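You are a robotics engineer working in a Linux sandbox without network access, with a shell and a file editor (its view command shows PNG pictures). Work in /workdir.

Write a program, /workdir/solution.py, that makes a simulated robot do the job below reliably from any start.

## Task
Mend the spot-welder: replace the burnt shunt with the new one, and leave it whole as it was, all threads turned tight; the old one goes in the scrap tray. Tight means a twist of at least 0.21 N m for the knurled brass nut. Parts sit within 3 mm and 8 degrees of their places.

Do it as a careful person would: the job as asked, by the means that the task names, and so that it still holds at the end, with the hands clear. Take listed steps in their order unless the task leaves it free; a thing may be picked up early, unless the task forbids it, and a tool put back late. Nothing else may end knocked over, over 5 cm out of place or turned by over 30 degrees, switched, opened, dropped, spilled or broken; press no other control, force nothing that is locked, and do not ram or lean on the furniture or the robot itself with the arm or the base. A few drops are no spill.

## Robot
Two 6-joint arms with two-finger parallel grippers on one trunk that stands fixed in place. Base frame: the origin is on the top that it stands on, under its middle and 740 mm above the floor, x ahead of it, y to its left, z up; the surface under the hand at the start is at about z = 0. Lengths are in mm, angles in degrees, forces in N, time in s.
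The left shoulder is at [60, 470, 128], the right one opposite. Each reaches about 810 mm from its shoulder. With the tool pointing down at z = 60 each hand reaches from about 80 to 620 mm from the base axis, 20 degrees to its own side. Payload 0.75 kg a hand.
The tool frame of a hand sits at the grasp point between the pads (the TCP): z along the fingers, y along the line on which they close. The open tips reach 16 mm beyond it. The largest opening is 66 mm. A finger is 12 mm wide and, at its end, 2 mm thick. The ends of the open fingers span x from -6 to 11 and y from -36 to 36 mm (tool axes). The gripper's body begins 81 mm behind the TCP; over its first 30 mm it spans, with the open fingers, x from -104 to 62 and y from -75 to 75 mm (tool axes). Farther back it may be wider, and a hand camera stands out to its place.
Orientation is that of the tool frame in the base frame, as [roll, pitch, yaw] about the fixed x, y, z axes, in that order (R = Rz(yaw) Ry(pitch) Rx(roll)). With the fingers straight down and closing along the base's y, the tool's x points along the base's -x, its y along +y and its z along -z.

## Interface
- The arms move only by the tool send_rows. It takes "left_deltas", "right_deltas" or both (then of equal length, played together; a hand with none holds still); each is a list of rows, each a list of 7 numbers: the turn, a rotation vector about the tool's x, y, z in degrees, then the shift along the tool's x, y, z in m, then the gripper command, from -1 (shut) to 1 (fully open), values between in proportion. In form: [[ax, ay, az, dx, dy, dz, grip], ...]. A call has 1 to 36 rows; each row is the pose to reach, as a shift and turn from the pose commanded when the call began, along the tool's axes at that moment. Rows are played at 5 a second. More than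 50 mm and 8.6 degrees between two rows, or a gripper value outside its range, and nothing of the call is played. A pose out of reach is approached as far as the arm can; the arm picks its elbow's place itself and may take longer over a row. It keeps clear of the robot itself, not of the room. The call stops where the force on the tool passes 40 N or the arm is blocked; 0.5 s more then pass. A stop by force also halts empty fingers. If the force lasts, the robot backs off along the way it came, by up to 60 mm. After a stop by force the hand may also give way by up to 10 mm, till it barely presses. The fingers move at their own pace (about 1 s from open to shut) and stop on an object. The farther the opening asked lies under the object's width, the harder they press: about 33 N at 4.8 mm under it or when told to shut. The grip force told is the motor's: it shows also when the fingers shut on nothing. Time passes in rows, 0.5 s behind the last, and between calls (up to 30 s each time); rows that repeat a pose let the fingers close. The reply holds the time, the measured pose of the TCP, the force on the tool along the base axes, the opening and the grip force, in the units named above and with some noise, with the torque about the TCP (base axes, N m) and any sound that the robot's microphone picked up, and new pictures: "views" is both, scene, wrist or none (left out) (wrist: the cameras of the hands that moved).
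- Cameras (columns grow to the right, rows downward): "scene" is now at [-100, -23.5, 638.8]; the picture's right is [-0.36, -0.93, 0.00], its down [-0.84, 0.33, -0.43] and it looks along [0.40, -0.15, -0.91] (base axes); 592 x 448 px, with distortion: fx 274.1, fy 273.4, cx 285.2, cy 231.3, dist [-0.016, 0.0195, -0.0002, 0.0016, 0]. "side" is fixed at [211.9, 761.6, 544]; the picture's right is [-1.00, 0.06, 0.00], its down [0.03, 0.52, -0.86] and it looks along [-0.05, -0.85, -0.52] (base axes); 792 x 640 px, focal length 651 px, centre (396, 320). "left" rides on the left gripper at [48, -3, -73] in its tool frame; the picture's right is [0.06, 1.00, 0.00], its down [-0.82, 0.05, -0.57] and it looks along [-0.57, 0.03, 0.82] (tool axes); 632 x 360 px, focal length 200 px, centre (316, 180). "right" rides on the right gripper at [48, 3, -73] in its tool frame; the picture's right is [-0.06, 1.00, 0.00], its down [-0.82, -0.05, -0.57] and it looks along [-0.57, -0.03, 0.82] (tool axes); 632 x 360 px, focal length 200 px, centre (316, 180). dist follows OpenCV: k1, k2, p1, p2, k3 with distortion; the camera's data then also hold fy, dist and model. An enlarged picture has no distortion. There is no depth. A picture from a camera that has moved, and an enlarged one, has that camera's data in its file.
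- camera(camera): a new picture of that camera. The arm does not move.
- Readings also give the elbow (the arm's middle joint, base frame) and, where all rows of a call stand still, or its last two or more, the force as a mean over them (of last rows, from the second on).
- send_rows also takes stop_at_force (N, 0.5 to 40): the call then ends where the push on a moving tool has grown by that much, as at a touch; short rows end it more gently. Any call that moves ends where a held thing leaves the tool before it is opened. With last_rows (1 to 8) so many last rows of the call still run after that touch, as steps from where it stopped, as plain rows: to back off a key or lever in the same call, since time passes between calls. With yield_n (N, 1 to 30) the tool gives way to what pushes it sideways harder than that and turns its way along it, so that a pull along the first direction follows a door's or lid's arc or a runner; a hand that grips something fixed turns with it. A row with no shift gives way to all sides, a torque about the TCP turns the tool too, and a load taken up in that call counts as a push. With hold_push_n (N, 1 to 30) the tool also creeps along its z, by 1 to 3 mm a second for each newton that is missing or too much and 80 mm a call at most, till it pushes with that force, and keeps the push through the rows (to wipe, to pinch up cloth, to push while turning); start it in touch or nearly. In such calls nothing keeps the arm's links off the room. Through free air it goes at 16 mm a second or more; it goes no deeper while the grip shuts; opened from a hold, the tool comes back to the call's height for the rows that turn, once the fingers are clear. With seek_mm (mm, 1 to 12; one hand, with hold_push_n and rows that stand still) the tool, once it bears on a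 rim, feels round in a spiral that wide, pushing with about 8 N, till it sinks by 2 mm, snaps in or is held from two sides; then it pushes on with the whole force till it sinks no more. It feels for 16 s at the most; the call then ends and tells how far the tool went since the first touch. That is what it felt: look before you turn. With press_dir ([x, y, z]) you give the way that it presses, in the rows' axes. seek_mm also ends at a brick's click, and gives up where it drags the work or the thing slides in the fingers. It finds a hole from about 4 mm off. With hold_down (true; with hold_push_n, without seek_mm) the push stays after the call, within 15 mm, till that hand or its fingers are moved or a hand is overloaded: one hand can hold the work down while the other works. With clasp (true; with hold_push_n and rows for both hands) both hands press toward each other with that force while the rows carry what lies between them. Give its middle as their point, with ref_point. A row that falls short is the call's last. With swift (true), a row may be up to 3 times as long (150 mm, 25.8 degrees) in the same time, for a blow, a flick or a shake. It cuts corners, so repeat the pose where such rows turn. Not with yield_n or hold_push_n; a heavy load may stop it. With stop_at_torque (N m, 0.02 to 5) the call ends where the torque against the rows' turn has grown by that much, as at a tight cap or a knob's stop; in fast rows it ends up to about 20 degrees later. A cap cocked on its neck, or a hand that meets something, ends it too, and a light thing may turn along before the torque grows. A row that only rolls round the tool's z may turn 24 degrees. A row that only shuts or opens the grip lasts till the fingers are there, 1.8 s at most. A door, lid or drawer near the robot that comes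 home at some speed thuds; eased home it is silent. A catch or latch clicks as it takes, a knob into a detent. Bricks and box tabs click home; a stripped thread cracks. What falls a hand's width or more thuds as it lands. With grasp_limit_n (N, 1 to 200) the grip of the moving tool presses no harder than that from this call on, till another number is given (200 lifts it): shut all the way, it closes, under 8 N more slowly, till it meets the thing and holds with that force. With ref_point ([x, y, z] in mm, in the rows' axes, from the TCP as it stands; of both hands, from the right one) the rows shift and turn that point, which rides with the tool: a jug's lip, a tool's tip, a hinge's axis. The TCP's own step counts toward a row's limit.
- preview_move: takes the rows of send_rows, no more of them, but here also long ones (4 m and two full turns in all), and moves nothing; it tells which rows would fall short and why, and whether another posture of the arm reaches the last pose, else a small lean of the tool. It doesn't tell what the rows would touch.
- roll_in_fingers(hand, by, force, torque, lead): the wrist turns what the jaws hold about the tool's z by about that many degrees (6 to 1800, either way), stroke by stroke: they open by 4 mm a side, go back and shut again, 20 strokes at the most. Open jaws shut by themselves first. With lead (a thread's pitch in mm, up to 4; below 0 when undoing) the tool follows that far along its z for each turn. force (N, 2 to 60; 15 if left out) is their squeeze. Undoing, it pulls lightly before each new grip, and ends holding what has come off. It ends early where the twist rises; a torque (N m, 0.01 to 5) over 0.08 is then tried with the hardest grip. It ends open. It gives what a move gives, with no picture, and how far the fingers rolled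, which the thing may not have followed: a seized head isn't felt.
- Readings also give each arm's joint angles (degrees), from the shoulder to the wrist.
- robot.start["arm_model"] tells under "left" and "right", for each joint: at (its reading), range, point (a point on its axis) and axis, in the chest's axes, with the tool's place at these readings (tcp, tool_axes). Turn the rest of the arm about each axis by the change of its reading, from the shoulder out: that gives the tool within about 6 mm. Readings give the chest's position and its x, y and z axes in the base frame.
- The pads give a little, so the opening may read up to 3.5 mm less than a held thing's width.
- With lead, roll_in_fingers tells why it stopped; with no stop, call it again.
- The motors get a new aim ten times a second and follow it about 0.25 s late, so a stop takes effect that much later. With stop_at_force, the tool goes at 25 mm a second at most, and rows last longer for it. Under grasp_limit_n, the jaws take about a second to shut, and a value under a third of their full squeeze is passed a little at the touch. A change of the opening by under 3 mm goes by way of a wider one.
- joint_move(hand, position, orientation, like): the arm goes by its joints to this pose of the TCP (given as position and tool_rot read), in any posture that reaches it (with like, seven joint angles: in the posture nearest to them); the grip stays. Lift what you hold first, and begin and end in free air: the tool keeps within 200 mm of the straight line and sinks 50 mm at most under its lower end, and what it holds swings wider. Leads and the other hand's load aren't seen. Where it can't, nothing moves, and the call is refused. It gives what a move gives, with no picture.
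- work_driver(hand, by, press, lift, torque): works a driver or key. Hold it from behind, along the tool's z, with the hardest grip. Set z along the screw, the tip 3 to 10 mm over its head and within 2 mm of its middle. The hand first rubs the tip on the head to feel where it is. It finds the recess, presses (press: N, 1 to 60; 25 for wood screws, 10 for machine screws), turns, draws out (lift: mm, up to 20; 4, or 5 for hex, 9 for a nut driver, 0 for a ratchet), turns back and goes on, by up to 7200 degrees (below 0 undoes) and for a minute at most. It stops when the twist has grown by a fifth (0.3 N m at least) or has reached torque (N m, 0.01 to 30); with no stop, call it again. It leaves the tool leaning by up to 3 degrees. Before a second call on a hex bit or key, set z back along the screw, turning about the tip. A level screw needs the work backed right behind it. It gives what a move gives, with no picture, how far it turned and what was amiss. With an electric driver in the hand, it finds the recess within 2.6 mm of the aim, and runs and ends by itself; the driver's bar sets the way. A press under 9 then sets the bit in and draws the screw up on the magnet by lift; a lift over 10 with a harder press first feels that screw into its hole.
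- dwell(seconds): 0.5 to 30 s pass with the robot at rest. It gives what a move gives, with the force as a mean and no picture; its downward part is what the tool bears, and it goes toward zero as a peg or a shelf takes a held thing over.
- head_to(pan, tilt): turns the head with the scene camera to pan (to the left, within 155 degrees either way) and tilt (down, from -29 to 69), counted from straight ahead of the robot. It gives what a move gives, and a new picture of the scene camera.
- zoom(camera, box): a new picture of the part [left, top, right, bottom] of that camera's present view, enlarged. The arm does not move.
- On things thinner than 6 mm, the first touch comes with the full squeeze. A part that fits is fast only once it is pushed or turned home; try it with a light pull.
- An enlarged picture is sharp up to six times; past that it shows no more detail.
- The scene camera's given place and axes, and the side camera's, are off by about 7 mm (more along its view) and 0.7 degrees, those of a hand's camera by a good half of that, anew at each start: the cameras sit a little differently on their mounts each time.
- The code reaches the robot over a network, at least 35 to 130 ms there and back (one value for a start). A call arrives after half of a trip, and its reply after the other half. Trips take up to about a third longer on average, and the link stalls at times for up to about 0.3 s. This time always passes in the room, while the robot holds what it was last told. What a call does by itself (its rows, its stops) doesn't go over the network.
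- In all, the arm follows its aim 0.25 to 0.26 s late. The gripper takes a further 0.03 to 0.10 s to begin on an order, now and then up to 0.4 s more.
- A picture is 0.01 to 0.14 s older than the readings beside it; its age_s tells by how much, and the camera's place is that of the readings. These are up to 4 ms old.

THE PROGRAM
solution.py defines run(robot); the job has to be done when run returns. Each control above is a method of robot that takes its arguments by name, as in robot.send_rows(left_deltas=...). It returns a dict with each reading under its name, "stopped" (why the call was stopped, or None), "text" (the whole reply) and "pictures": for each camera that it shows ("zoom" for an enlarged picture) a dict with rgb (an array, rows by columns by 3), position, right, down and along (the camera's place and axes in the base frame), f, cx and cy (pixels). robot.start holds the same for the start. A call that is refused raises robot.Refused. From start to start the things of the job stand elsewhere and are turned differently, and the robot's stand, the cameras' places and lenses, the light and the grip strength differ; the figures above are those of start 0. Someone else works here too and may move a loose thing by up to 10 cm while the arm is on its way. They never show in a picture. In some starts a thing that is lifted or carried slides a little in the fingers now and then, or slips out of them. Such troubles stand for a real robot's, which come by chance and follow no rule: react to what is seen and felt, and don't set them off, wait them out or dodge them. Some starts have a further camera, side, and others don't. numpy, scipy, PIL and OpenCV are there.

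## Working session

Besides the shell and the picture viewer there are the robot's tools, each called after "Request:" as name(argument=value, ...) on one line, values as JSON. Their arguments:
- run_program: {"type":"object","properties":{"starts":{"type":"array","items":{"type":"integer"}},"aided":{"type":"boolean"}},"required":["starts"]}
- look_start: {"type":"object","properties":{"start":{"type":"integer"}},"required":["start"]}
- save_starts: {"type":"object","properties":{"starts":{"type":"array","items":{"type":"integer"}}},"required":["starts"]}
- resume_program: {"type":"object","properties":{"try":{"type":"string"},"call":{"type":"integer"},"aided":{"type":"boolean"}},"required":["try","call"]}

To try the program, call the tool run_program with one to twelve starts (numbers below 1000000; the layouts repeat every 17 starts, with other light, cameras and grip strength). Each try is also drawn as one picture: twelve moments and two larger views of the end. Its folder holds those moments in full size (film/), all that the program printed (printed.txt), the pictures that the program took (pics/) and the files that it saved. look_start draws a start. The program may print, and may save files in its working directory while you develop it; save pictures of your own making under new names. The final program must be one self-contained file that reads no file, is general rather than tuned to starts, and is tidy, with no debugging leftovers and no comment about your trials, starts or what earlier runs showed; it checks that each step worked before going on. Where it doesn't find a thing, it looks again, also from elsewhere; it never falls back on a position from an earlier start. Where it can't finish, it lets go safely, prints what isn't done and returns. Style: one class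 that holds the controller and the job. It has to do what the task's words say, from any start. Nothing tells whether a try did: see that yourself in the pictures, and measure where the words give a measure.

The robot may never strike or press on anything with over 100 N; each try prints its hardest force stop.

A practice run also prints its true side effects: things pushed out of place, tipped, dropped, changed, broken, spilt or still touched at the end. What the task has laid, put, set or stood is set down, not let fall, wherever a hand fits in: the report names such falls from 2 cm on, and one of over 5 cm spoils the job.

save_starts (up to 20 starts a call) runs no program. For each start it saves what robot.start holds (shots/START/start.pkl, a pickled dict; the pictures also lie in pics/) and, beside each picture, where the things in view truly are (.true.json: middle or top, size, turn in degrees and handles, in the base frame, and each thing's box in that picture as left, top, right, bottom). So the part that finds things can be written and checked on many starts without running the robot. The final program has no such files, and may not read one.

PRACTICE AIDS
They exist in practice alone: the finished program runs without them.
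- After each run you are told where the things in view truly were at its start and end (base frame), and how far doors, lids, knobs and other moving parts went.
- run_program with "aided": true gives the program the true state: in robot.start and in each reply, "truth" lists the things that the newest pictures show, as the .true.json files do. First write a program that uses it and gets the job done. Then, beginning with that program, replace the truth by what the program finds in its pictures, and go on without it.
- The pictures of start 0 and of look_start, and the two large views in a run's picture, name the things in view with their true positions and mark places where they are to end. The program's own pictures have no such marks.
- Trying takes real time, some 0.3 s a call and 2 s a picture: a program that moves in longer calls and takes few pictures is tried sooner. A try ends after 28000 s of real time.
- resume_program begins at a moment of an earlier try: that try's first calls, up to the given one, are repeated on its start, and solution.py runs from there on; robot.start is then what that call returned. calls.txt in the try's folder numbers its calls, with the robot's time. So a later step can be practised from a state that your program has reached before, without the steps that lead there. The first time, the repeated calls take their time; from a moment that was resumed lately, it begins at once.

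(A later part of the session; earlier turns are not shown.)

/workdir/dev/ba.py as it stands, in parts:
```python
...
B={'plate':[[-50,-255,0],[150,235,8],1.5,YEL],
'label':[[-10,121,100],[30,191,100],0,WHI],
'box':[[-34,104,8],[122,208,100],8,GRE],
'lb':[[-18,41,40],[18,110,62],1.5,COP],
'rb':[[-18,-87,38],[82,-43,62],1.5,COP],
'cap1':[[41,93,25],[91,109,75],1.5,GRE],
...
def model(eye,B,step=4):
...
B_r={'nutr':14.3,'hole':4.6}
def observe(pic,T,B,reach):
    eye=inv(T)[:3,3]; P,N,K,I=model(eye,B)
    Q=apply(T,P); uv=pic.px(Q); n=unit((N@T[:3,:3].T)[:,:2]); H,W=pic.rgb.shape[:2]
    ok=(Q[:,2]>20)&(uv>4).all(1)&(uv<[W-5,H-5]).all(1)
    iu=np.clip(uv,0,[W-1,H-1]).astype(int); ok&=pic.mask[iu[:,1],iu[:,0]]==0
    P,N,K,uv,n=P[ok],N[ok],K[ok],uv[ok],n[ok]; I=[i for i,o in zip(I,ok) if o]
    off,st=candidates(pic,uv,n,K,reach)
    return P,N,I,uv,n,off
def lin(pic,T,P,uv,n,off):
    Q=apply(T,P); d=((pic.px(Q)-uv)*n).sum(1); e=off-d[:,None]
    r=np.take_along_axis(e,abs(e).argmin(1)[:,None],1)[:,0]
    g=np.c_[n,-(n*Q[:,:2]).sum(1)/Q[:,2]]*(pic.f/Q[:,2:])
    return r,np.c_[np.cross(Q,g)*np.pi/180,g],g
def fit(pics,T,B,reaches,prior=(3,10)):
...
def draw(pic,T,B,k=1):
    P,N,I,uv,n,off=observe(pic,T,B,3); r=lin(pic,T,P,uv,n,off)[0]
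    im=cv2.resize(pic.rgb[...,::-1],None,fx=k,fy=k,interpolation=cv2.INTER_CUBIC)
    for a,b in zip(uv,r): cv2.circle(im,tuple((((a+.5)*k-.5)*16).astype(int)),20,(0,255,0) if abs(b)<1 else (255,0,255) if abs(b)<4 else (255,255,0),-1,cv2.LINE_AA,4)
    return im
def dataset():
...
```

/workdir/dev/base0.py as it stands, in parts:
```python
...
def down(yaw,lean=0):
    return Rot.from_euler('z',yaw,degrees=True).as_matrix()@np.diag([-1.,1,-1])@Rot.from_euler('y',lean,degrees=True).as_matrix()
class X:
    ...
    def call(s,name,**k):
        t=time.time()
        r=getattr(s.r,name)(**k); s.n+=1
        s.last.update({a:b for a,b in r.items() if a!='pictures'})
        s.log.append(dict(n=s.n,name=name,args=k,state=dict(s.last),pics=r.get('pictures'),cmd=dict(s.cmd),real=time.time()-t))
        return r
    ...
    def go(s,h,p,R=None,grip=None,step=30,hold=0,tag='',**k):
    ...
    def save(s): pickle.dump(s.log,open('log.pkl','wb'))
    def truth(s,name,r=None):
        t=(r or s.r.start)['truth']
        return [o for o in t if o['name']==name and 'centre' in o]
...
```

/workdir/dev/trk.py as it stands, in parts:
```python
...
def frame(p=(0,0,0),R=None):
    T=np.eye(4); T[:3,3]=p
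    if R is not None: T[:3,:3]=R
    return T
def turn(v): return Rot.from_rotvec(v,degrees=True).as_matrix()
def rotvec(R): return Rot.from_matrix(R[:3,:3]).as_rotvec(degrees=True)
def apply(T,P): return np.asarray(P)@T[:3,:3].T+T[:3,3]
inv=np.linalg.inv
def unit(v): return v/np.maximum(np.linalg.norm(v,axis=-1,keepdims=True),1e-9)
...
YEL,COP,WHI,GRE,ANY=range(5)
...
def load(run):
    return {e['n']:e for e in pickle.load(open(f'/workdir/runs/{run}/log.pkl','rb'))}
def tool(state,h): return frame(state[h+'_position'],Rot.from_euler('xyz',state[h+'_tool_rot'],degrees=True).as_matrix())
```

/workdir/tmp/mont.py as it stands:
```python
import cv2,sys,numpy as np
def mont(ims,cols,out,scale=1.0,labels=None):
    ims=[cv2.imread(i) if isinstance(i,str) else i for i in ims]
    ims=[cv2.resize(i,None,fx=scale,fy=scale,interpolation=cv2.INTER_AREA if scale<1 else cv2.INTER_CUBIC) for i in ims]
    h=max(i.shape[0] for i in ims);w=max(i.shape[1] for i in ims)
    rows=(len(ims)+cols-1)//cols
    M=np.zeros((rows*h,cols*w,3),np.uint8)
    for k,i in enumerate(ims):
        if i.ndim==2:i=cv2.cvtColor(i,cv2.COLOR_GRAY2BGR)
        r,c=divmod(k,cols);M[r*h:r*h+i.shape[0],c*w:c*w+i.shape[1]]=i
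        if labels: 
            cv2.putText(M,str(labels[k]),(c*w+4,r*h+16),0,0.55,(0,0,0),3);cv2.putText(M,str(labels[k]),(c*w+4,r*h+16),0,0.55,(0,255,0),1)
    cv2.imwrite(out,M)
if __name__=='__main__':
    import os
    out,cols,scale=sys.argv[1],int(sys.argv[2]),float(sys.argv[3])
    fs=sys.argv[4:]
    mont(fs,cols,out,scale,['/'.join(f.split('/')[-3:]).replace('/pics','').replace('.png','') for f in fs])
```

View /workdir/tmp/m.png

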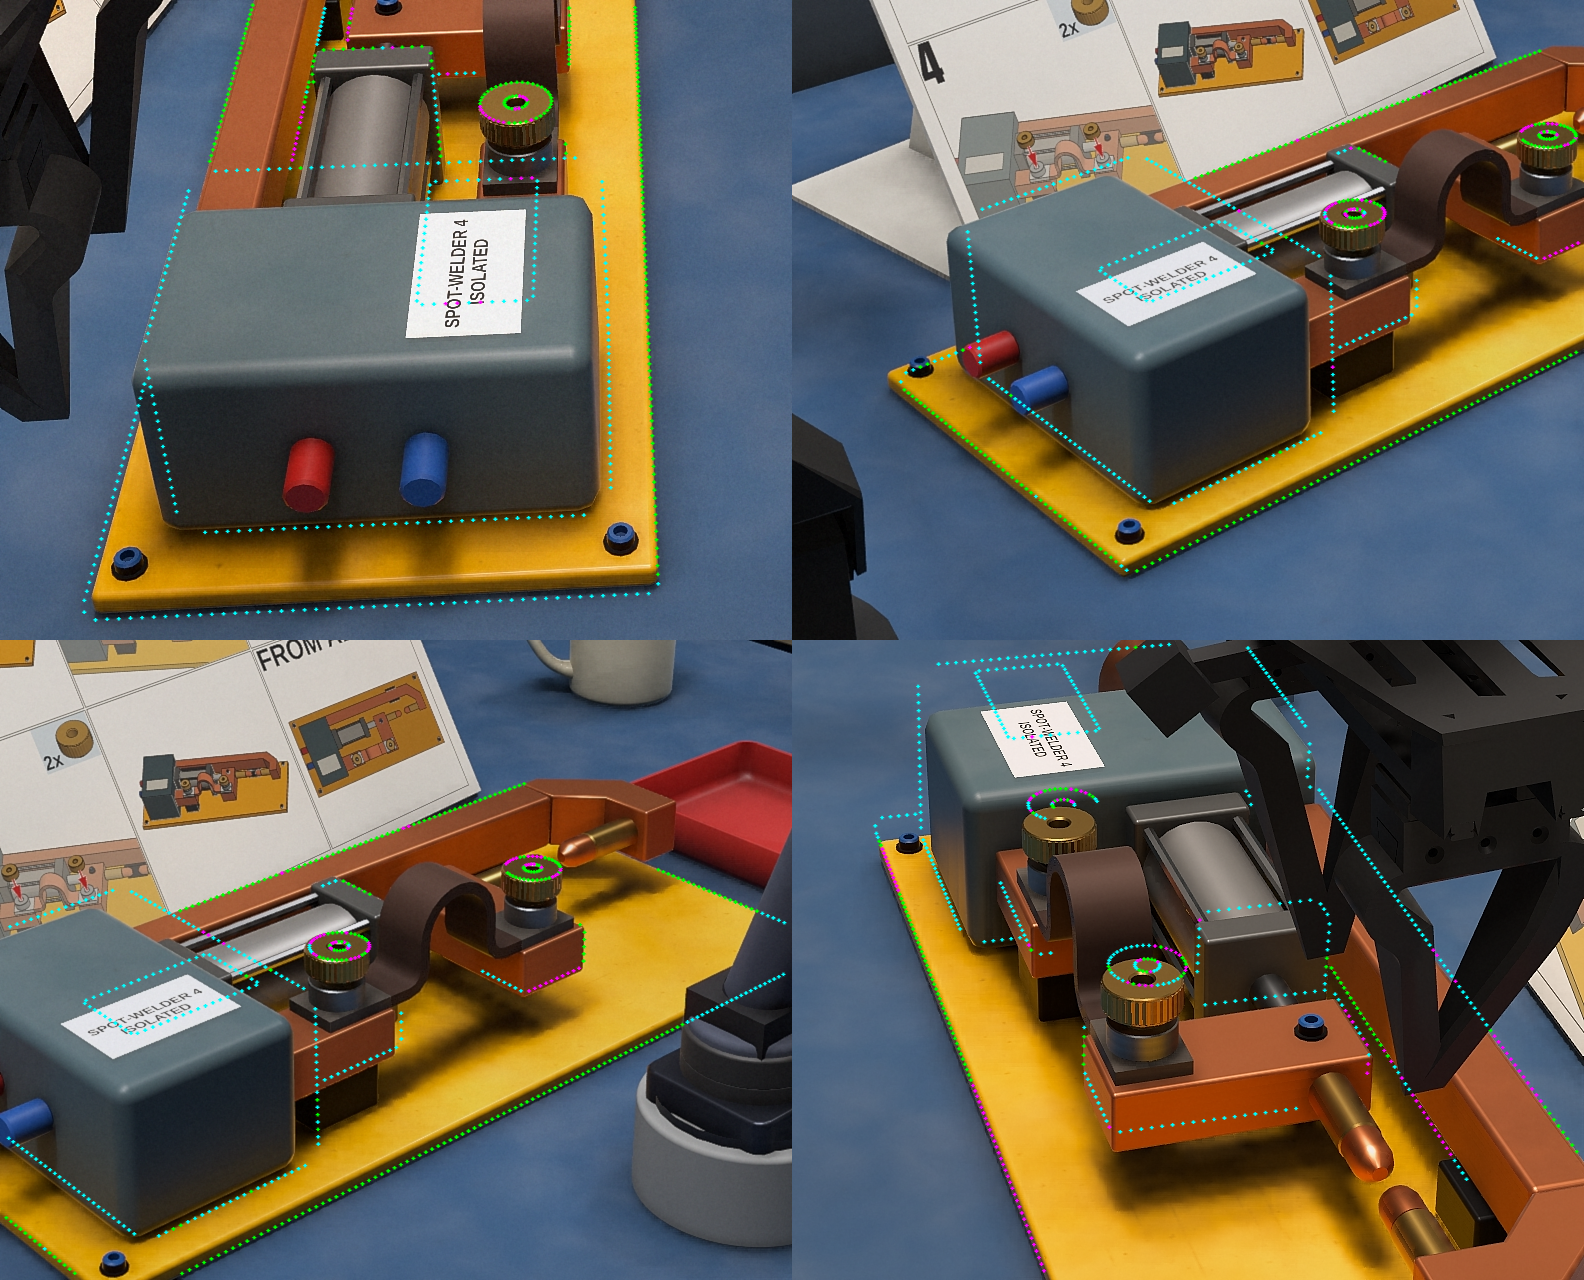

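View /workdir/tmp/m2.png

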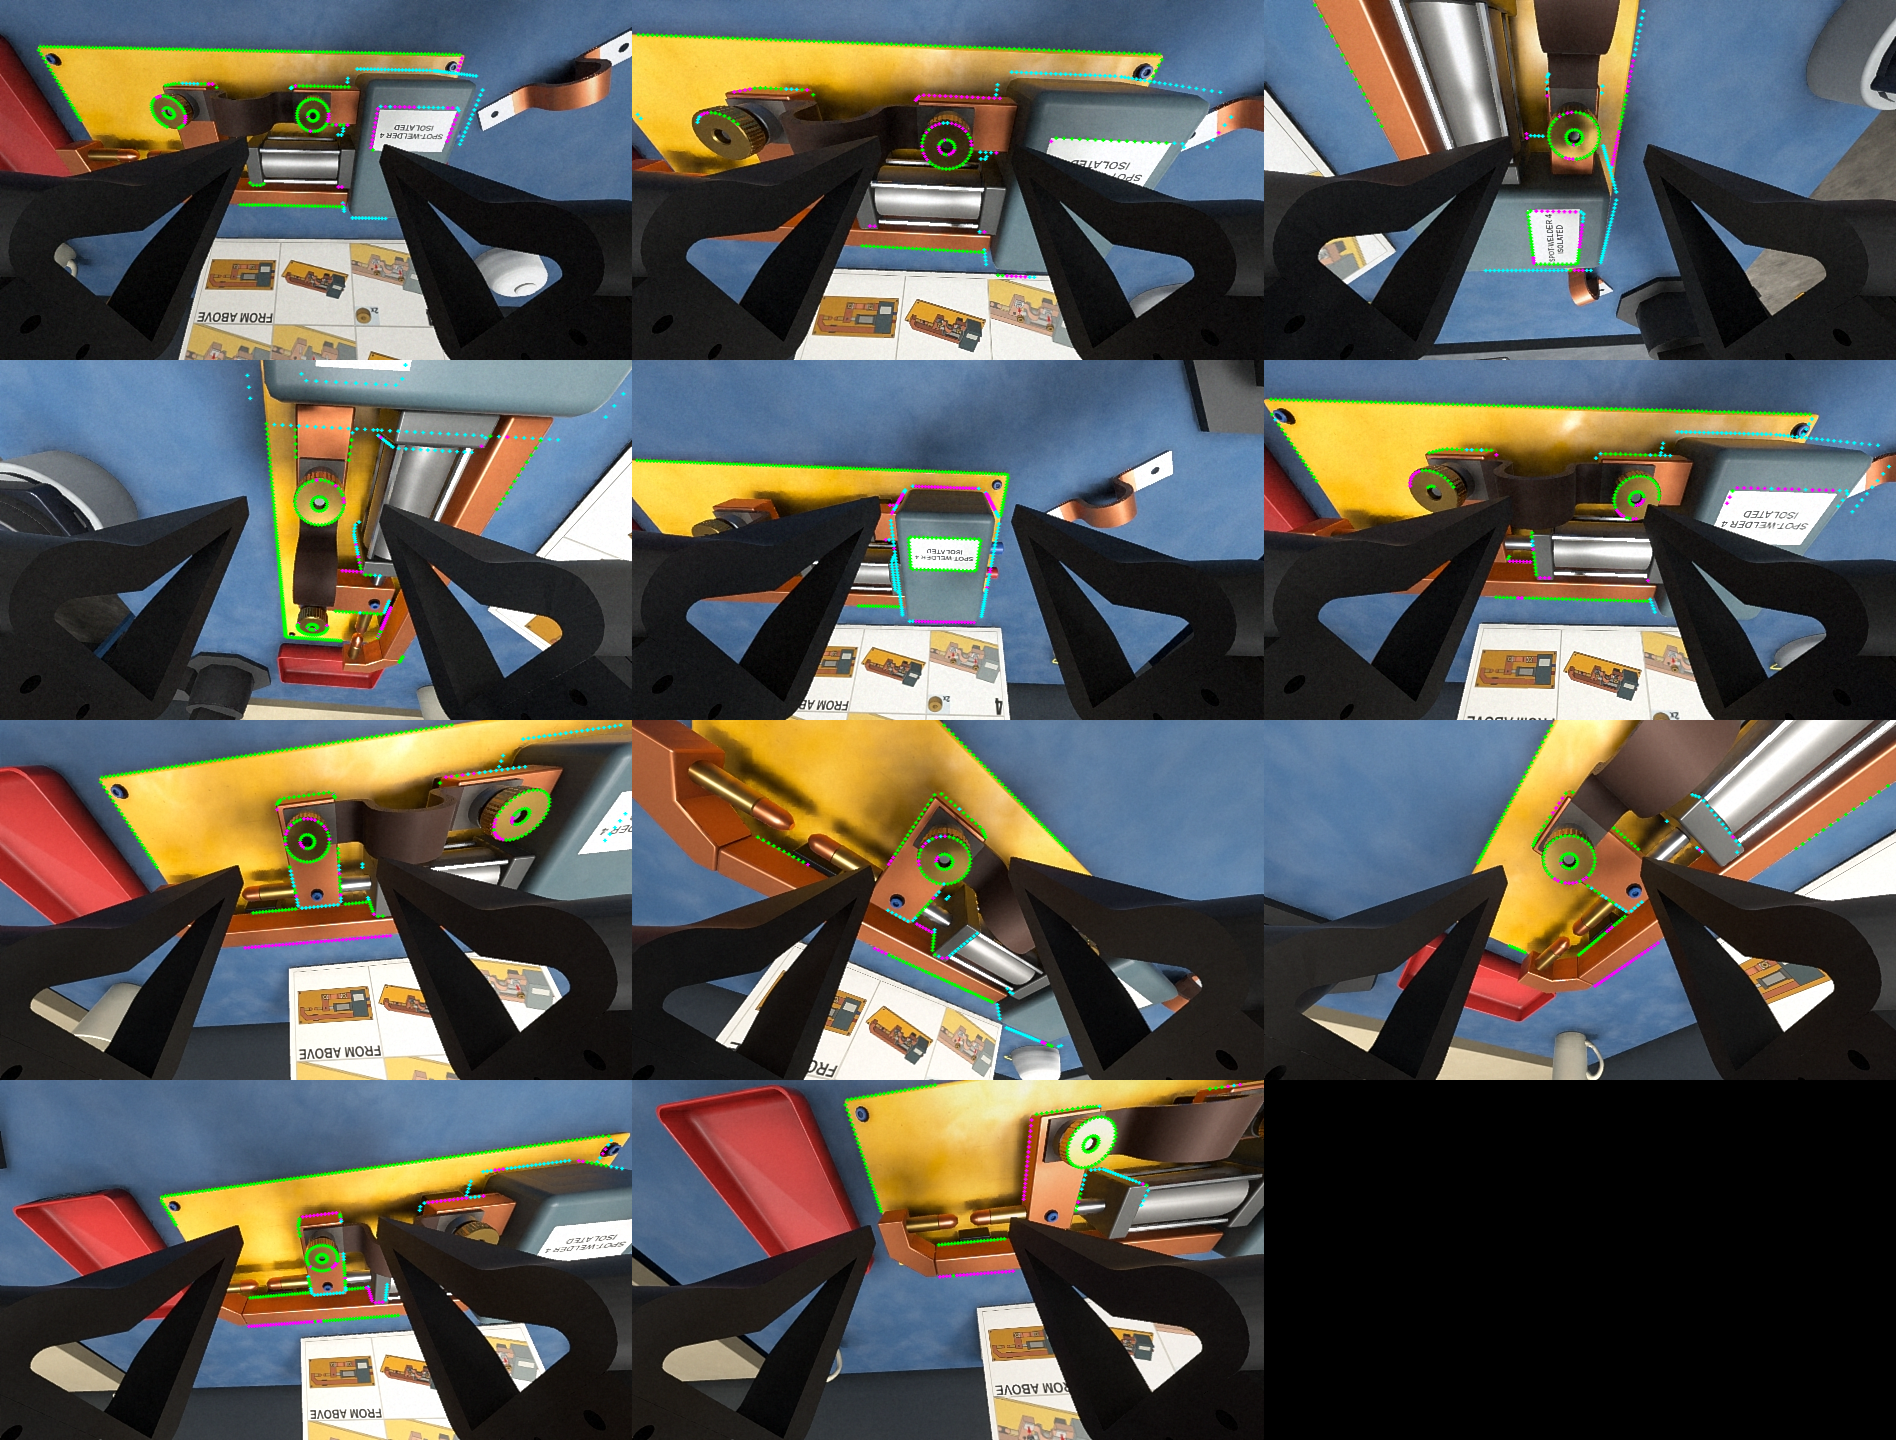

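```bash
cd /workdir; cat > dev/ba2.py <<'E'
from ba import *
import ba
B['box']=[[-28,112,8],[124,212,90],8,GRE]; B['label']=[[-6,126,90],[35,196,90],0,WHI]
B['rb'][0][2]=36; B['lb'][1][1]=112
D=dataset()
for d in D: d[1],r=fit(d[0],d[1],B,(24,24,16,10,6,4),prior=(3,10) if len(d[0])==1 else (.3,3))
names=[(k,s,a) for k in B for s in(0,1) for a in range(3)]+[(k,'r') for k in B]+['nutr','hole']; idx={n:i for i,n in enumerate(names)}
M=len(names)
for it,(reach,sc) in enumerate([(12,5)]*5+[(8,3)]*5+[(5,1.5)]*5+[(4,.8)]*8):
    if it==10:
        D0=dataset()
        for d,d0 in zip(D,D0):
            T,r=fit(d[0],d0[1],B,(24,24,16,10,6,4)); T1,r1=fit(d[0],d[1],B,(4,))
            if np.mean(abs(r)<1)>np.mean(abs(r1)<1): d[1]=T
    H=np.zeros((M+6*len(D),)*2); b=np.zeros(len(H)); st=[]
    for di,d in enumerate(D):
        rr=[]
        for p in d[0]:
            P,N,I,uv,n,off=observe(p,d[1],B,reach); r,J,g=lin(p,d[1],P,uv,n,off); go=g@d[1][:3,:3]
            A=np.zeros((len(r),len(H))); A[:,M+6*di:M+6*di+6]=J
            for i,e in enumerate(I):
                if len(e)==2: A[i,idx[e[0]]]=go[i]@e[1]; continue
                k,bb,sb,c,s2=e; 
                for a,s in((bb,sb),(c,s2)):
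                    A[i,idx[(k,1 if (s>0 or (k=='label' and a==2)) else 0,a)]]+=go[i,a]
                if k!='label': A[i,idx[(k,'r')]]=go[i]@N[i]-go[i,bb]*sb-go[i,c]*s2
            w=1/(1+(r/sc)**2)**2/sc**2/5
            if it>11 and np.mean(abs(r)<1)<.5: w*=0
            H+=A.T@(A*w[:,None]); b+=A.T@(w*r); rr.append(r)
        st.append(np.mean(abs(np.concatenate(rr))<1))
    dg=np.r_[np.ones(M)*.3,np.ones(6*len(D))*.1]; dg[idx[('plate',0,2)]]=1e6
    for k in B: dg[idx[(k,'r')]]=1e6 if it<12 else 3
    x=np.linalg.solve(H+np.diag(dg),b)
    for n,v in zip(names,x):
        if isinstance(n,str): B_r[n]+=v
        elif n[1]=='r': B[n[0]][2]+=v
        else: B[n[0]][n[1]][n[2]]+=v
    B['label'][0][2]=B['label'][1][2]
    for di,d in enumerate(D): y=x[M+6*di:M+6*di+6]; d[1]=frame(y[3:],turn(y[:3]))@d[1]
print(np.array(st))
sd=np.sqrt(np.diag(inv(H+np.diag(dg))))
for k in B: print(k,np.array(B[k][0]),np.array(B[k][1]),round(B[k][2],2),'sd',np.array([sd[idx[(k,s,a)]] for s in(0,1) for a in range(3)]))
print(B_r)
for d,c in zip(D,[[263,40,0]]*2+[[163,40,0]]*2+[[263,-60,0]]*2+[[263,-10,0]]*30):
    C=frame(c)@inv(d[1]); t=d[0][0].told
    print(d[2],C[:3,3]-t[:3,3],rotvec(C@inv(t)))
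pickle.dump((B,B_r,[d[1] for d in D]),open('tmp/B.pkl','wb'))
mont([draw(D[i][0][j],D[i][1],B) for i,j in((1,0),(3,1),(5,1),(2,1))]+[draw(D[i][0][0],D[i][1],B,1.25) for i in(8,19)],2,'tmp/m.png')
E
time python3 dev/ba2.py
```

```text
[0.3  0.83 0.74 0.78 0.83 0.7  0.76 0.72 0.72 0.62 0.74 0.73 0.73 0.76 0.79 0.83 0.84 0.81 0.84 0.82 0.72 0.7  0.86 0.9  0.78 0.88 0.84 0.84]
plate [ -49.74 -255.26    0.  ] [150.76 235.32   8.69] 0.85 sd [0.11 0.27 0.   0.27 0.22 0.25]
label [ -5.04 126.08  88.23] [ 35.38 196.6   88.23] 0.0 sd [0.09 0.12 1.83 0.1  0.18 0.1 ]
box [-29.97 111.91   8.83] [131.05 210.31  88.47] 9.69 sd [0.11 0.22 0.29 0.27 0.23 0.21]
lb [-17.86  43.16  35.37] [ 18.18 112.06  61.28] 1.64 sd [0.13 0.24 0.31 0.21 0.22 0.48]
rb [-17.89 -88.06  35.51] [ 84.56 -43.02  61.79] 2.06 sd [0.11 0.14 0.23 0.17 0.15 0.22]
cap1 [40.52 96.01 25.24] [ 91.9  109.61  76.36] 1.51 sd [1.12 0.45 1.8  0.49 1.78 0.52]
cap2 [ 42.26 -11.08   9.72] [92.21  4.47 76.05] 0.84 sd [0.2  0.19 0.63 0.22 0.38 0.28]
bar [ 105.22 -188.47   33.47] [130.83 112.42  64.88] 2.02 sd [0.24 1.82 0.49 0.22 0.34 0.3 ]
{'nutr': np.float64(14.55737258367331), 'hole': np.float64(4.962169450737854)}
004_start0 [-2.95 -2.73 -6.74] [-0.11 -1.01 -0.23]
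004_start0 [1.07 1.09 6.76] [ 0.48 -0.72  0.4 ]
004_start4 [-2.09 -4.46 -0.09] [-0.14 -0.15  0.19]
004_start4 [-10.52   0.02   7.65] [ 0.21 -0.09  0.1 ]
004_start3 [-4.01 -2.    4.08] [-0.07 -0.41 -0.1 ]
004_start3 [-3.05 -6.6  12.84] [ 0.17  0.04 -0.23]
(3, 'left') [-0.05  6.03  4.21] [-1.43  3.03 -2.44]
(4, 'left') [0.04 5.97 4.15] [-1.45  2.94 -1.93]
(5, 'left') [0.69 6.54 4.1 ] [-1.67  3.03 -1.64]
(6, 'left') [-0.99  5.42  3.78] [-1.51  2.87 -1.71]
(7, 'left') [-0.98  4.2   3.04] [-1.79  2.86 -1.66]
(8, 'left') [1.62 5.16 2.27] [-1.37  3.02 -1.59]
(9, 'left') [2.03 4.2  0.66] [-1.25  2.79 -1.67]
(10, 'left') [-0.16  7.33  7.07] [-1.58  3.75 -2.08]
(11, 'left') [-1.01  5.96  6.82] [-1.61  3.77 -1.78]
(12, 'left') [-0.82  5.24  3.95] [-1.86  2.79 -1.84]
(13, 'left') [0.52 6.35 3.86] [-1.37  3.   -2.06]
(59, 'right') [ 0.64  8.78 -5.95] [-0.62 -1.5  -3.85]
(60, 'right') [ 0.58  8.4  -6.05] [-0.57 -1.43 -3.64]
(61, 'right') [ 1.01  7.94 -6.27] [-0.58 -1.33 -3.49]
(62, 'right') [-3.82  7.29 -5.15] [-0.92 -1.4  -3.58]
(63, 'right') [-6.18  3.18 -3.95] [-1.   -1.3  -3.52]
(64, 'right') [ 4.39  4.77 -5.9 ] [-0.47 -1.66 -3.45]
(65, 'right') [ 4.95  0.52 -4.83] [-0.51 -1.95 -3.59]
(66, 'right') [ 0.42 10.22 -3.23] [-0.97 -1.14 -3.81]
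(67, 'right') [ 1.06  3.43 -1.42] [ 0.43 -0.85 -3.38]
(68, 'right') [ 1.41  7.68 -4.79] [-0.8  -1.27 -3.57]
(69, 'right') [ 0.55  7.99 -6.64] [-0.52 -1.5  -3.67]
real	0m26.884s
user	0m42.113s
sys	0m0.595s
```

View /workdir/tmp/m.png

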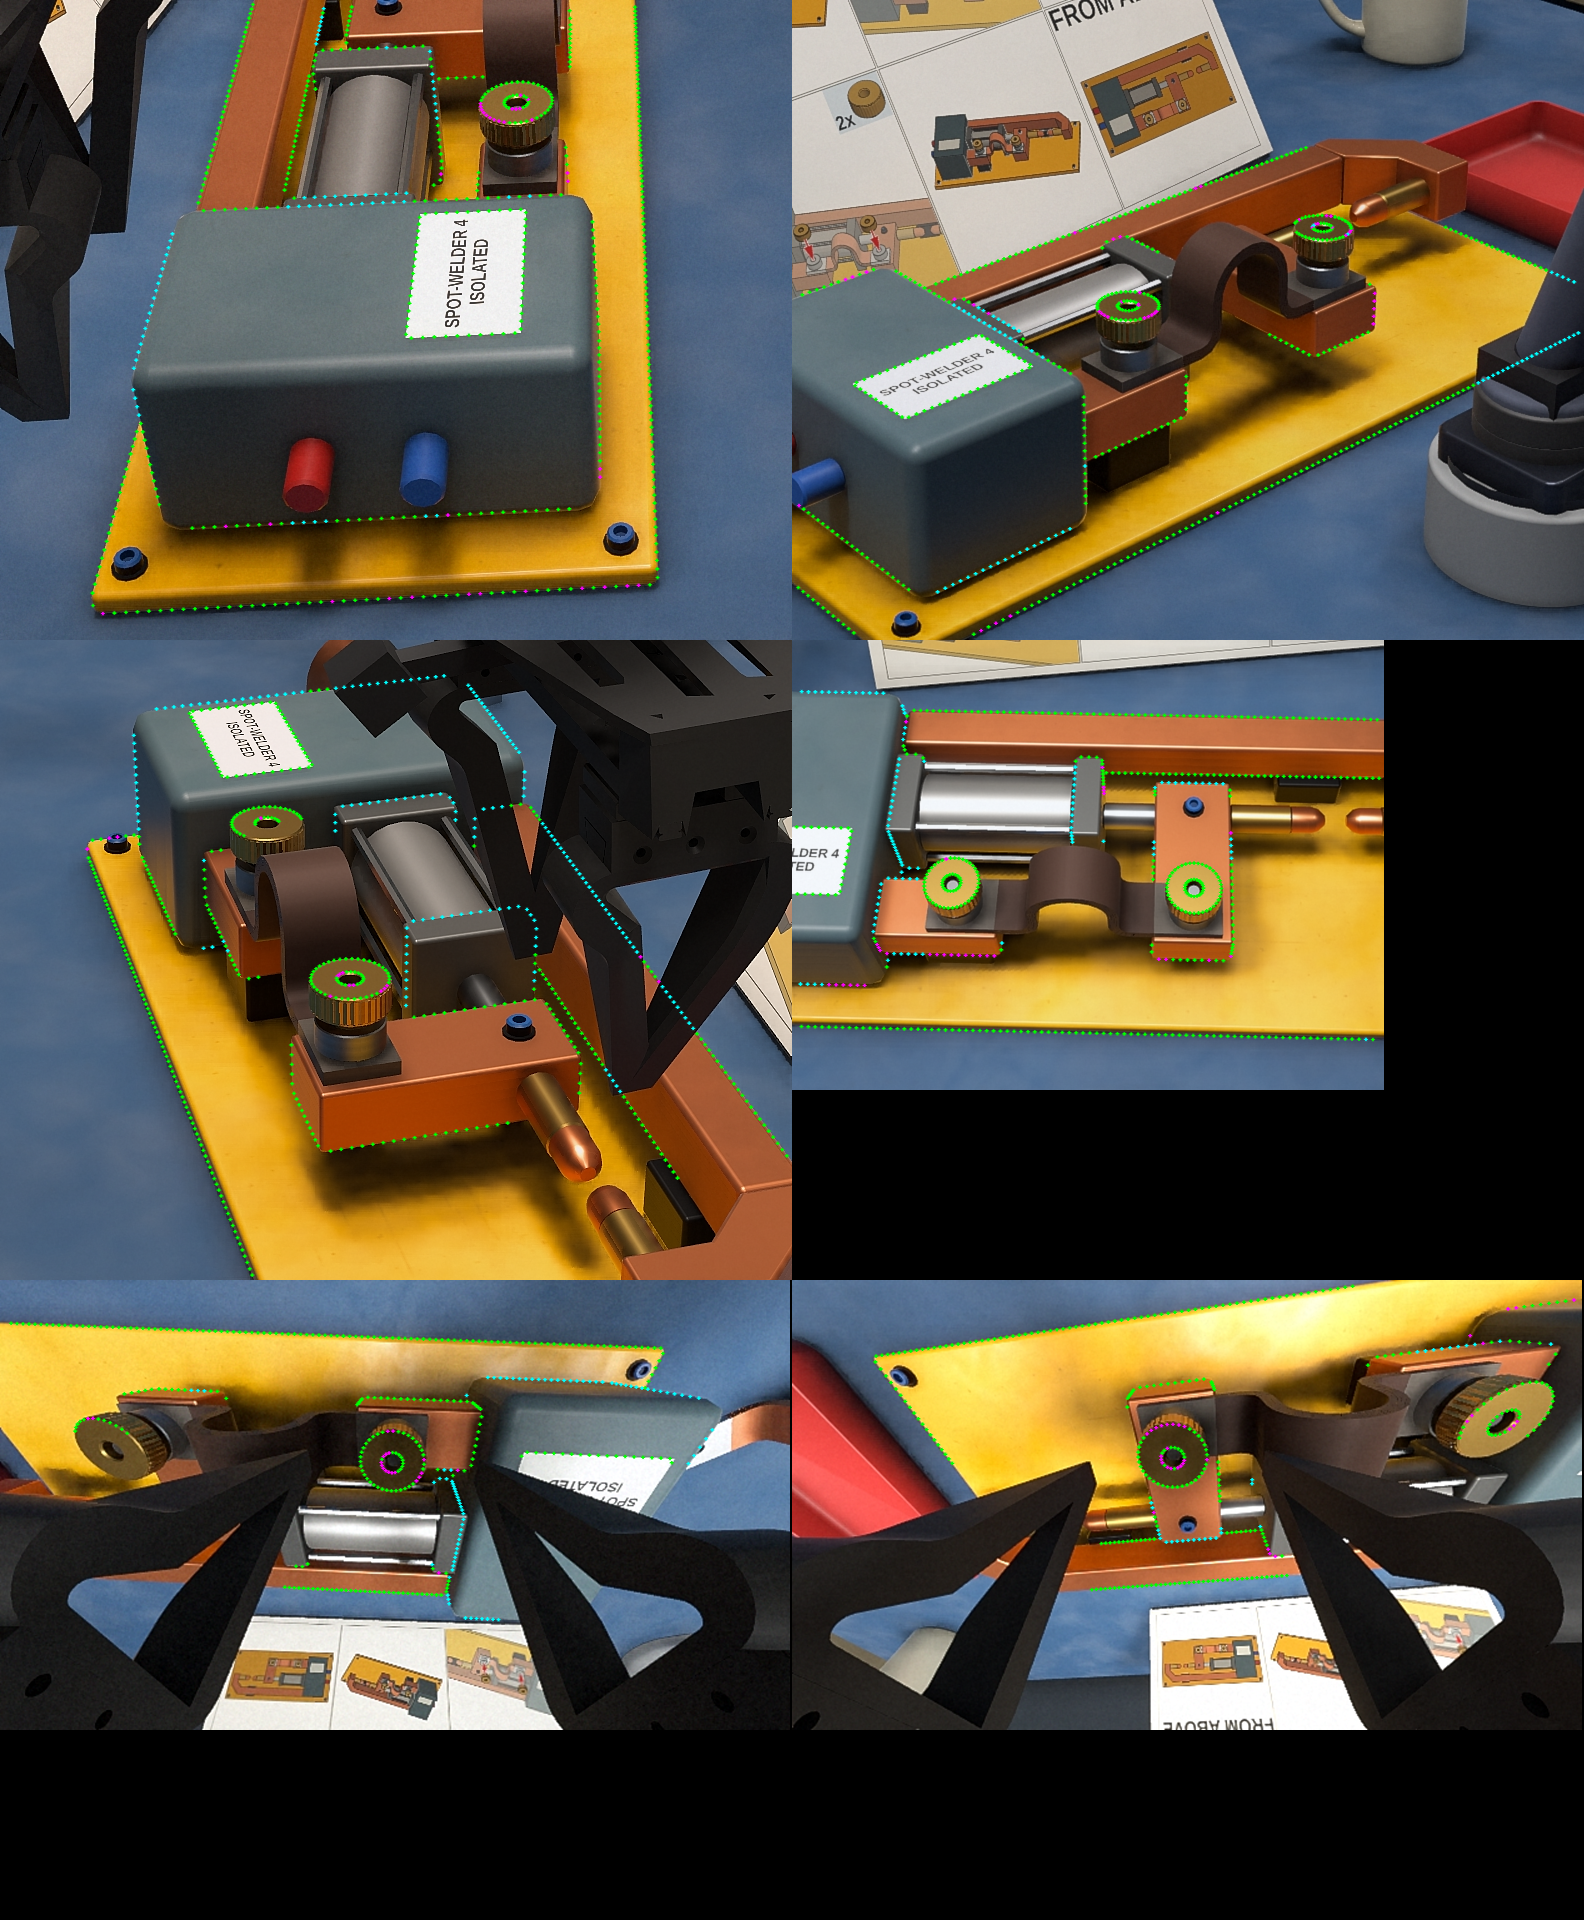

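```bash
cd /workdir; cat > dev/kin.py <<'E'
from trk import *
class Chain:
    def __init__(s,model,chest):
        k=[0,1,3,4,5,6]
        s.at=np.array(model['at'])[k]; s.pt=np.array(model['point'])[k]+chest; s.ax=unit(np.array(model['axis'])[k])
        U,_,V=np.linalg.svd(np.array(model['tool_axes']).T)
        s.T=frame(np.array(model['tcp'])+chest,U@V)
    def fk(s,q,jac=False):
        T=np.eye(4); A=[];P=[]
        for a,p,d in zip(s.ax,s.pt,q-s.at):
            A.append(T[:3,:3]@a); P.append(apply(T,p))
            R=turn(a*d); T=T@frame(p-R@p,R)
        T=T@s.T
        if not jac: return T
        A=np.array(A); P=np.array(P)
        return T,np.r_[np.cross(A,T[:3,3]-P).T*np.pi/180,A.T],A,P
    def ik(s,G,q):
        q=np.array(q,float)
        for i in range(20):
            T,J,_,_=s.fk(q,True); e=np.r_[G[:3,3]-T[:3,3],rotvec(G@inv(T))]
            q+=np.linalg.solve(J,e)
            if abs(e).max()<1e-4: break
        return q
def joints(st,h): return np.array(st[h+'_joint angles'])[[0,1,3,4,5,6]]
E
cat > tmp/a.py <<'E'
import sys; sys.path.insert(0,'dev')
from kin import *
L=load('003_start7')
for h,ns in (('left',range(3,54)),('right',range(59,76))):
    st=L[1]['state']; c=Chain(st['arm_model'][h],np.array([0,0,128.]))
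    qp=joints(st,h)
    for n in ns:
        e=L[n]; q=joints(e['state'],h); T=tool(e['state'],h)
        qm=c.ik(T,q); qc=c.ik(frame(*e['cmd'][h]),q)
        print(n,'chk',abs(qm-q).max().round(2),'moved',qm-qp,'lag',qc-qm, round(e['real'],2)); qp=qm
E
python3 tmp/a.py
```

```text
3 chk 0.09 moved [12.38  5.33  1.    0.01 -7.11 12.52] lag [ 0.05 -0.01  0.21  0.13 -0.69  0.15] 1.58
4 chk 0.1 moved [-0.01  0.35  8.14 -0.01 -9.39  0.1 ] lag [ 0.06  0.07  0.97  0.14 -0.64  0.04] 1.43
5 chk 0.09 moved [-0.    0.78  4.61  0.04 -5.49 -0.  ] lag [ 0.06  0.3   0.57  0.1  -0.39  0.04] 1.05
6 chk 0.08 moved [-0.01  0.14 -0.54 -0.03  1.43 44.6 ] lag [ 0.07 -0.25 -0.18  0.13 -0.14  0.44] 1.56
7 chk 0.08 moved [-0.01  0.01 -0.08 -0.08 -0.17 45.1 ] lag [ 0.08 -0.27 -0.08  0.18 -0.01  0.35] 1.56
8 chk 0.08 moved [   0.06   -0.06   -0.02   -0.02   -0.13 -134.24] lag [ 0.04 -0.17 -0.12  0.19  0.22 -0.39] 3.71
9 chk 0.12 moved [  0.02   0.06  -0.09  -0.11   0.06 -44.66] lag [ 0.04 -0.24 -0.02  0.27  0.16 -0.71] 1.87
10 chk 0.08 moved [ 6.95 -5.23 -0.19 -0.16  6.72 96.23] lag [ 0.12 -0.94 -0.47  0.49 -0.01  0.08] 2.01
11 chk 0.06 moved [ -4.81 -18.07  22.58   0.09  -5.78  -4.69] lag [-0.48 -0.59  0.37  0.4   0.07 -0.65] 1.78
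12 chk 0.03 moved [-11.13   6.28  -8.21   0.23   1.66 -11.17] lag [-0.22  0.56 -0.61  0.17  0.16 -0.35] 1.27
13 chk 0.07 moved [ 10.91  24.08 -28.02  -0.     4.19  10.7 ] lag [ 0.12  0.18 -0.2   0.17 -0.12  0.21] 1.58
14 chk 0.05 moved [-1.58 -6.35 11.36 -0.04 -4.47 -1.36] lag [-0.32 -1.29  1.05  0.21 -0.44 -0.46] 0.46
15 chk 0.06 moved [ 0.   -0.19  0.54 -0.   -0.36 -0.1 ] lag [-0.44 -1.01  0.37  0.22 -0.03 -0.47] 0.35
16 chk 0.06 moved [-0.07 -0.04  0.05 -0.   -0.   -0.07] lag [-0.48 -0.88  0.18  0.22  0.03 -0.52] 0.66
17 chk 0.08 moved [-0.11  0.07 -0.12  0.05  0.18 -0.12] lag [-0.49 -0.87  0.16  0.17 -0.1  -0.51] 0.42
18 chk 0.07 moved [-0.17 -0.12  0.13 -0.   -0.01 -0.17] lag [-0.43 -0.65 -0.12  0.17 -0.03 -0.45] 0.45
19 chk 0.09 moved [-0.17  0.06 -0.14 -0.    0.08 -0.17] lag [-0.37 -0.63 -0.12  0.18 -0.06 -0.39] 0.34
20 chk 0.08 moved [-0.07 -0.01  0.   -0.    0.01 -0.07] lag [-0.41 -0.52 -0.27  0.18 -0.02 -0.43] 0.39
21 chk 0.07 moved [-0.01  0.   -0.04 -0.    0.04 -0.01] lag [-0.29 -0.62 -0.08  0.18 -0.11 -0.31] 0.31
22 chk 0.11 moved [ 0.01 -0.09  0.12 -0.05 -0.16  0.02] lag [-0.18 -0.62 -0.06  0.22  0.   -0.22] 0.31
23 chk 0.09 moved [ 0.   -0.   -0.01  0.    0.02 -0.  ] lag [-0.07 -0.71  0.1   0.22 -0.06 -0.11] 0.69
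24 chk 0.07 moved [ 0.   -0.   -0.01  0.    0.02 -0.  ] lag [ 0.04 -0.79  0.25  0.22 -0.13  0.  ] 0.43
25 chk 0.07 moved [-0.02 -0.02 -0.03 -0.    0.05 -0.02] lag [ 0.17 -0.86  0.42  0.22 -0.23  0.13] 0.46
26 chk 0.06 moved [-0.   0.  -0.   0.   0.   0.1] lag [ 0.28 -0.95  0.56  0.22 -0.28  0.14] 0.4
27 chk 0.05 moved [ 0.   -0.13  0.24 -0.   -0.11  0.  ] lag [ 0.22 -1.    0.6   0.22 -0.27  0.09] 0.38
28 chk 0.04 moved [ 0.01 -0.07  0.11  0.   -0.04  0.01] lag [ 0.16 -1.11  0.77  0.22 -0.33  0.03] 0.54
29 chk 0.07 moved [ 0.04 -0.23  0.38  0.   -0.15  0.04] lag [ 0.07 -1.06  0.67  0.22 -0.28 -0.07] 0.53
30 chk 0.07 moved [-0.   -0.26  0.32 -0.   -0.07 -0.  ] lag [ 0.02 -0.99  0.62  0.22 -0.31 -0.12] 0.82
31 chk 0.11 moved [ 0.01 -0.17  0.37  0.   -0.19  0.01] lag [-0.05 -0.99  0.53  0.22 -0.21 -0.19] 0.53
32 chk 0.09 moved [-0.05 -0.22  0.32  0.04 -0.19 -0.06] lag [-0.05 -0.95  0.49  0.18 -0.12 -0.18] 0.47
33 chk 0.07 moved [ 0.   -0.   -0.01  0.    0.02 -0.  ] lag [ 0.   -0.77  0.23  0.18 -0.04 -0.13] 0.4
34 chk 0.07 moved [ 0.01 -0.01 -0.    0.    0.01  0.01] lag [ 0.05 -0.58 -0.05  0.18  0.05 -0.08] 0.47
35 chk 0.06 moved [ 0.   -0.   -0.01  0.    0.02 -0.  ] lag [ 0.1  -0.4  -0.32  0.18  0.13 -0.03] 0.36
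36 chk 0.06 moved [ 0.01 -0.02 -0.17  0.    0.18  0.01] lag [ 0.15 -0.2  -0.43  0.18  0.04  0.02] 0.51
37 chk 0.06 moved [-0.01 -0.02 -0.26 -0.    0.06 -0.01] lag [ 0.22  0.   -0.45  0.18  0.09  0.09] 0.61
38 chk 0.07 moved [ 0.01  0.01 -0.06  0.    0.05  0.01] lag [ 0.27  0.17 -0.67  0.18  0.14  0.14] 0.43
39 chk 0.09 moved [ 0.02  0.09 -0.33  0.    0.24  0.02] lag [ 0.24  0.06 -0.49  0.18  0.08  0.12] 0.51
40 chk 0.09 moved [ 0.02 -0.08 -0.12 -0.09  0.16  0.04] lag [ 0.22  0.11 -0.51  0.27  0.09  0.08] 0.45
41 chk 0.1 moved [-0.02  0.03 -0.15  0.05  0.25 -0.13] lag [ 0.24  0.04 -0.51  0.22  0.02  0.21] 0.51
42 chk 0.06 moved [ 0.    0.02 -0.26  0.04  0.15 -0.  ] lag [ 0.24 -0.   -0.4   0.18  0.05  0.21] 0.51
43 chk 0.11 moved [ 0.02 -0.01  0.   -0.04  0.1   0.03] lag [ 0.21 -0.02 -0.55  0.22  0.12  0.18] 0.53
44 chk 0.12 moved [-0.    0.05 -0.12  0.05  0.2  -0.01] lag [ 0.22 -0.1  -0.58  0.18  0.1   0.19] 0.84
45 chk 0.09 moved [ 0.04 -0.11  0.   -0.05 -0.02  0.04] lag [ 0.18  0.04 -0.43  0.22 -0.06  0.15] 0.39
46 chk 0.07 moved [ 0.01  0.03 -0.07  0.    0.04  0.01] lag [ 0.17  0.03 -0.21  0.22 -0.27  0.14] 0.52
47 chk 0.08 moved [ 0.02  0.02 -0.03 -0.05 -0.35  0.03] lag [ 0.15  0.04 -0.03  0.27 -0.1   0.11] 0.53
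48 chk 0.04 moved [-0.    0.    0.01 -0.   -0.02  0.  ] lag [ 0.15  0.07  0.1   0.27 -0.26  0.11] 0.51
49 chk 0.09 moved [-0.03 -0.02  0.03  0.09 -0.19 -0.05] lag [ 0.18  0.12  0.22  0.18 -0.25  0.16] 0.5
50 chk 0.08 moved [ 0.01  0.07  0.05 -0.   -0.34  0.01] lag [ 0.18  0.08  0.31  0.18 -0.08  0.15] 0.54
51 chk 0.06 moved [ 0.02 -0.05  0.17 -0.   -0.12  0.02] lag [0.16 0.13 0.14 0.18 0.04 0.13] 2.15
52 chk 0.05 moved [ 0.04  0.06 -9.46 -0.08 10.7   0.11] lag [ 0.11 -0.64 -0.79  0.26  0.45  0.02] 0.61
53 chk 0.08 moved [ 14.81 -32.91  56.04  -0.3  -24.28 -74.09] lag [ 0.29 -0.19  0.37  0.51  0.   -0.9 ] 1.68
59 chk 0.05 moved [12.09  6.51 -0.02 -0.28 -7.56 12.35] lag [ 0.01  0.39 -0.44  0.22  0.06  0.21] 1.69
60 chk 0.07 moved [ 0.07  0.62  7.8   0.01 -9.09 -0.  ] lag [-0.07  0.53  0.21  0.22 -0.07  0.2 ] 1.33
61 chk 0.07 moved [-0.01  1.1   4.18  0.04 -5.37 -0.01] lag [-0.05  0.6   0.11  0.17  0.06  0.21] 1.14
62 chk 0.06 moved [  0.01   0.09  -0.93  -0.02   1.78 -44.49] lag [-0.06  0.07 -0.26  0.16  0.03 -0.29] 1.88
63 chk 0.04 moved [  0.01  -0.01  -0.02  -0.19   0.05 -44.85] lag [-0.06  0.08 -0.24  0.32 -0.02 -0.43] 1.86
64 chk 0.07 moved [ -0.03   0.04  -0.26   0.23  -0.18 134.22] lag [-0.05  0.02  0.05  0.16  0.09  0.32] 3.08
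65 chk 0.06 moved [ 0.01  0.    0.01 -0.14 -0.02 45.04] lag [-0.05  0.01  0.04  0.27  0.09  0.29] 1.41
66 chk 0.09 moved [  7.27  -5.4   -0.19  -0.2    6.88 -81.74] lag [-0.02 -0.77 -0.41  0.49  0.09 -0.68] 2.19
67 chk 0.1 moved [ -5.7  -17.5   21.27   0.18  -4.68  -6.3 ] lag [-0.28 -0.59  0.15  0.31  0.25 -0.34] 1.41
68 chk 0.06 moved [-11.33   6.73  -8.52   0.23   1.56 -11.27] lag [-0.18  0.45 -0.48  0.08  0.09 -0.29] 1.71
69 chk 0.1 moved [ 11.92  22.78 -24.92  -0.09   2.34  11.53] lag [-0.03  0.33 -0.36  0.18 -0.11  0.25] 1.74
70 chk 0.05 moved [-1.88 -5.78 10.25  0.04 -3.9  -1.38] lag [-0.33 -1.19  0.77  0.14 -0.3  -0.56] 0.77
71 chk 0.04 moved [-0.04 -0.09  0.26 -0.05 -0.08 -0.23] lag [-0.41 -1.01  0.38  0.19 -0.17 -0.45] 0.57
72 chk 0.12 moved [-0.14 -0.02 -0.07 -0.    0.09 -0.14] lag [-0.38 -0.91  0.32  0.19 -0.22 -0.42] 0.88
73 chk 0.05 moved [-0.12 -0.01  0.05 -0.   -0.04 -0.12] lag [-0.38 -0.81  0.13  0.19 -0.13 -0.41] 0.56
74 chk 0.08 moved [-0.15 -0.04  0.02 -0.    0.02 -0.15] lag [-0.34 -0.68 -0.02  0.19 -0.1  -0.37] 0.54
75 chk 0.05 moved [-0.03 -0.   -0.01 -0.    0.02 -0.03] lag [-0.42 -0.58 -0.15  0.19 -0.07 -0.46] 0.56
```

```bash
cd /workdir; cat dev/base0.py > solution.py; cat >> solution.py <<'E'
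def run(robot):
    x=X(robot); x.show=lambda *a,**k:None
    c=np.array(x.truth('burnt shunt')[0]['centre']); c[2]=0
    rng=np.random.default_rng(1)
    for h in x.cmd: x.cmd[h]=(x.cmd[h][0],down(0))
    try:
      x.go('right',[250,-300,240],down(0))
      for h,sg in (('left',1),('right',-1)):
        for i in range(26):
            p=c+[rng.uniform(-60,10),sg*rng.uniform(60,200),rng.uniform(150,200)]
            R=Rot.from_rotvec([rng.uniform(-25,5)*sg,rng.uniform(-12,8),0],degrees=True).as_matrix()@down(rng.uniform(-50,50))
            x.go(h,p,R,hold=1,views='wrist')
        p=c+[0,65*sg,140]
        x.go(h,p+[0,0,40],down(0))
        for d in ([0,0,0],[10,0,0],[0,0,0],[-10,0,0],[0,0,0],[0,10,0],[0,0,0],[0,-10,0],[0,0,0],[0,0,20]):
            r=x.go(h,p+d,hold=1,views='wrist',step=5)
        x.go(h,p+[0,0,40],down(0))
        x.go(h,[c[0]-150,sg*200,140],down(0))
        for g in (1,0,-.9):
            x.go(h,x.cmd[h][0],grip=g,hold=2)
            r=x.call('zoom',camera=h,box=[316-105.33,100,316+105.33,220]); cv2.imwrite('f%03d.png'%x.n,r['pictures']['zoom']['rgb'][...,::-1])
        x.go(h,[250,300*sg,240],down(0),grip=1)
    finally:
      x.save()
E
```

```text
(no output)
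```

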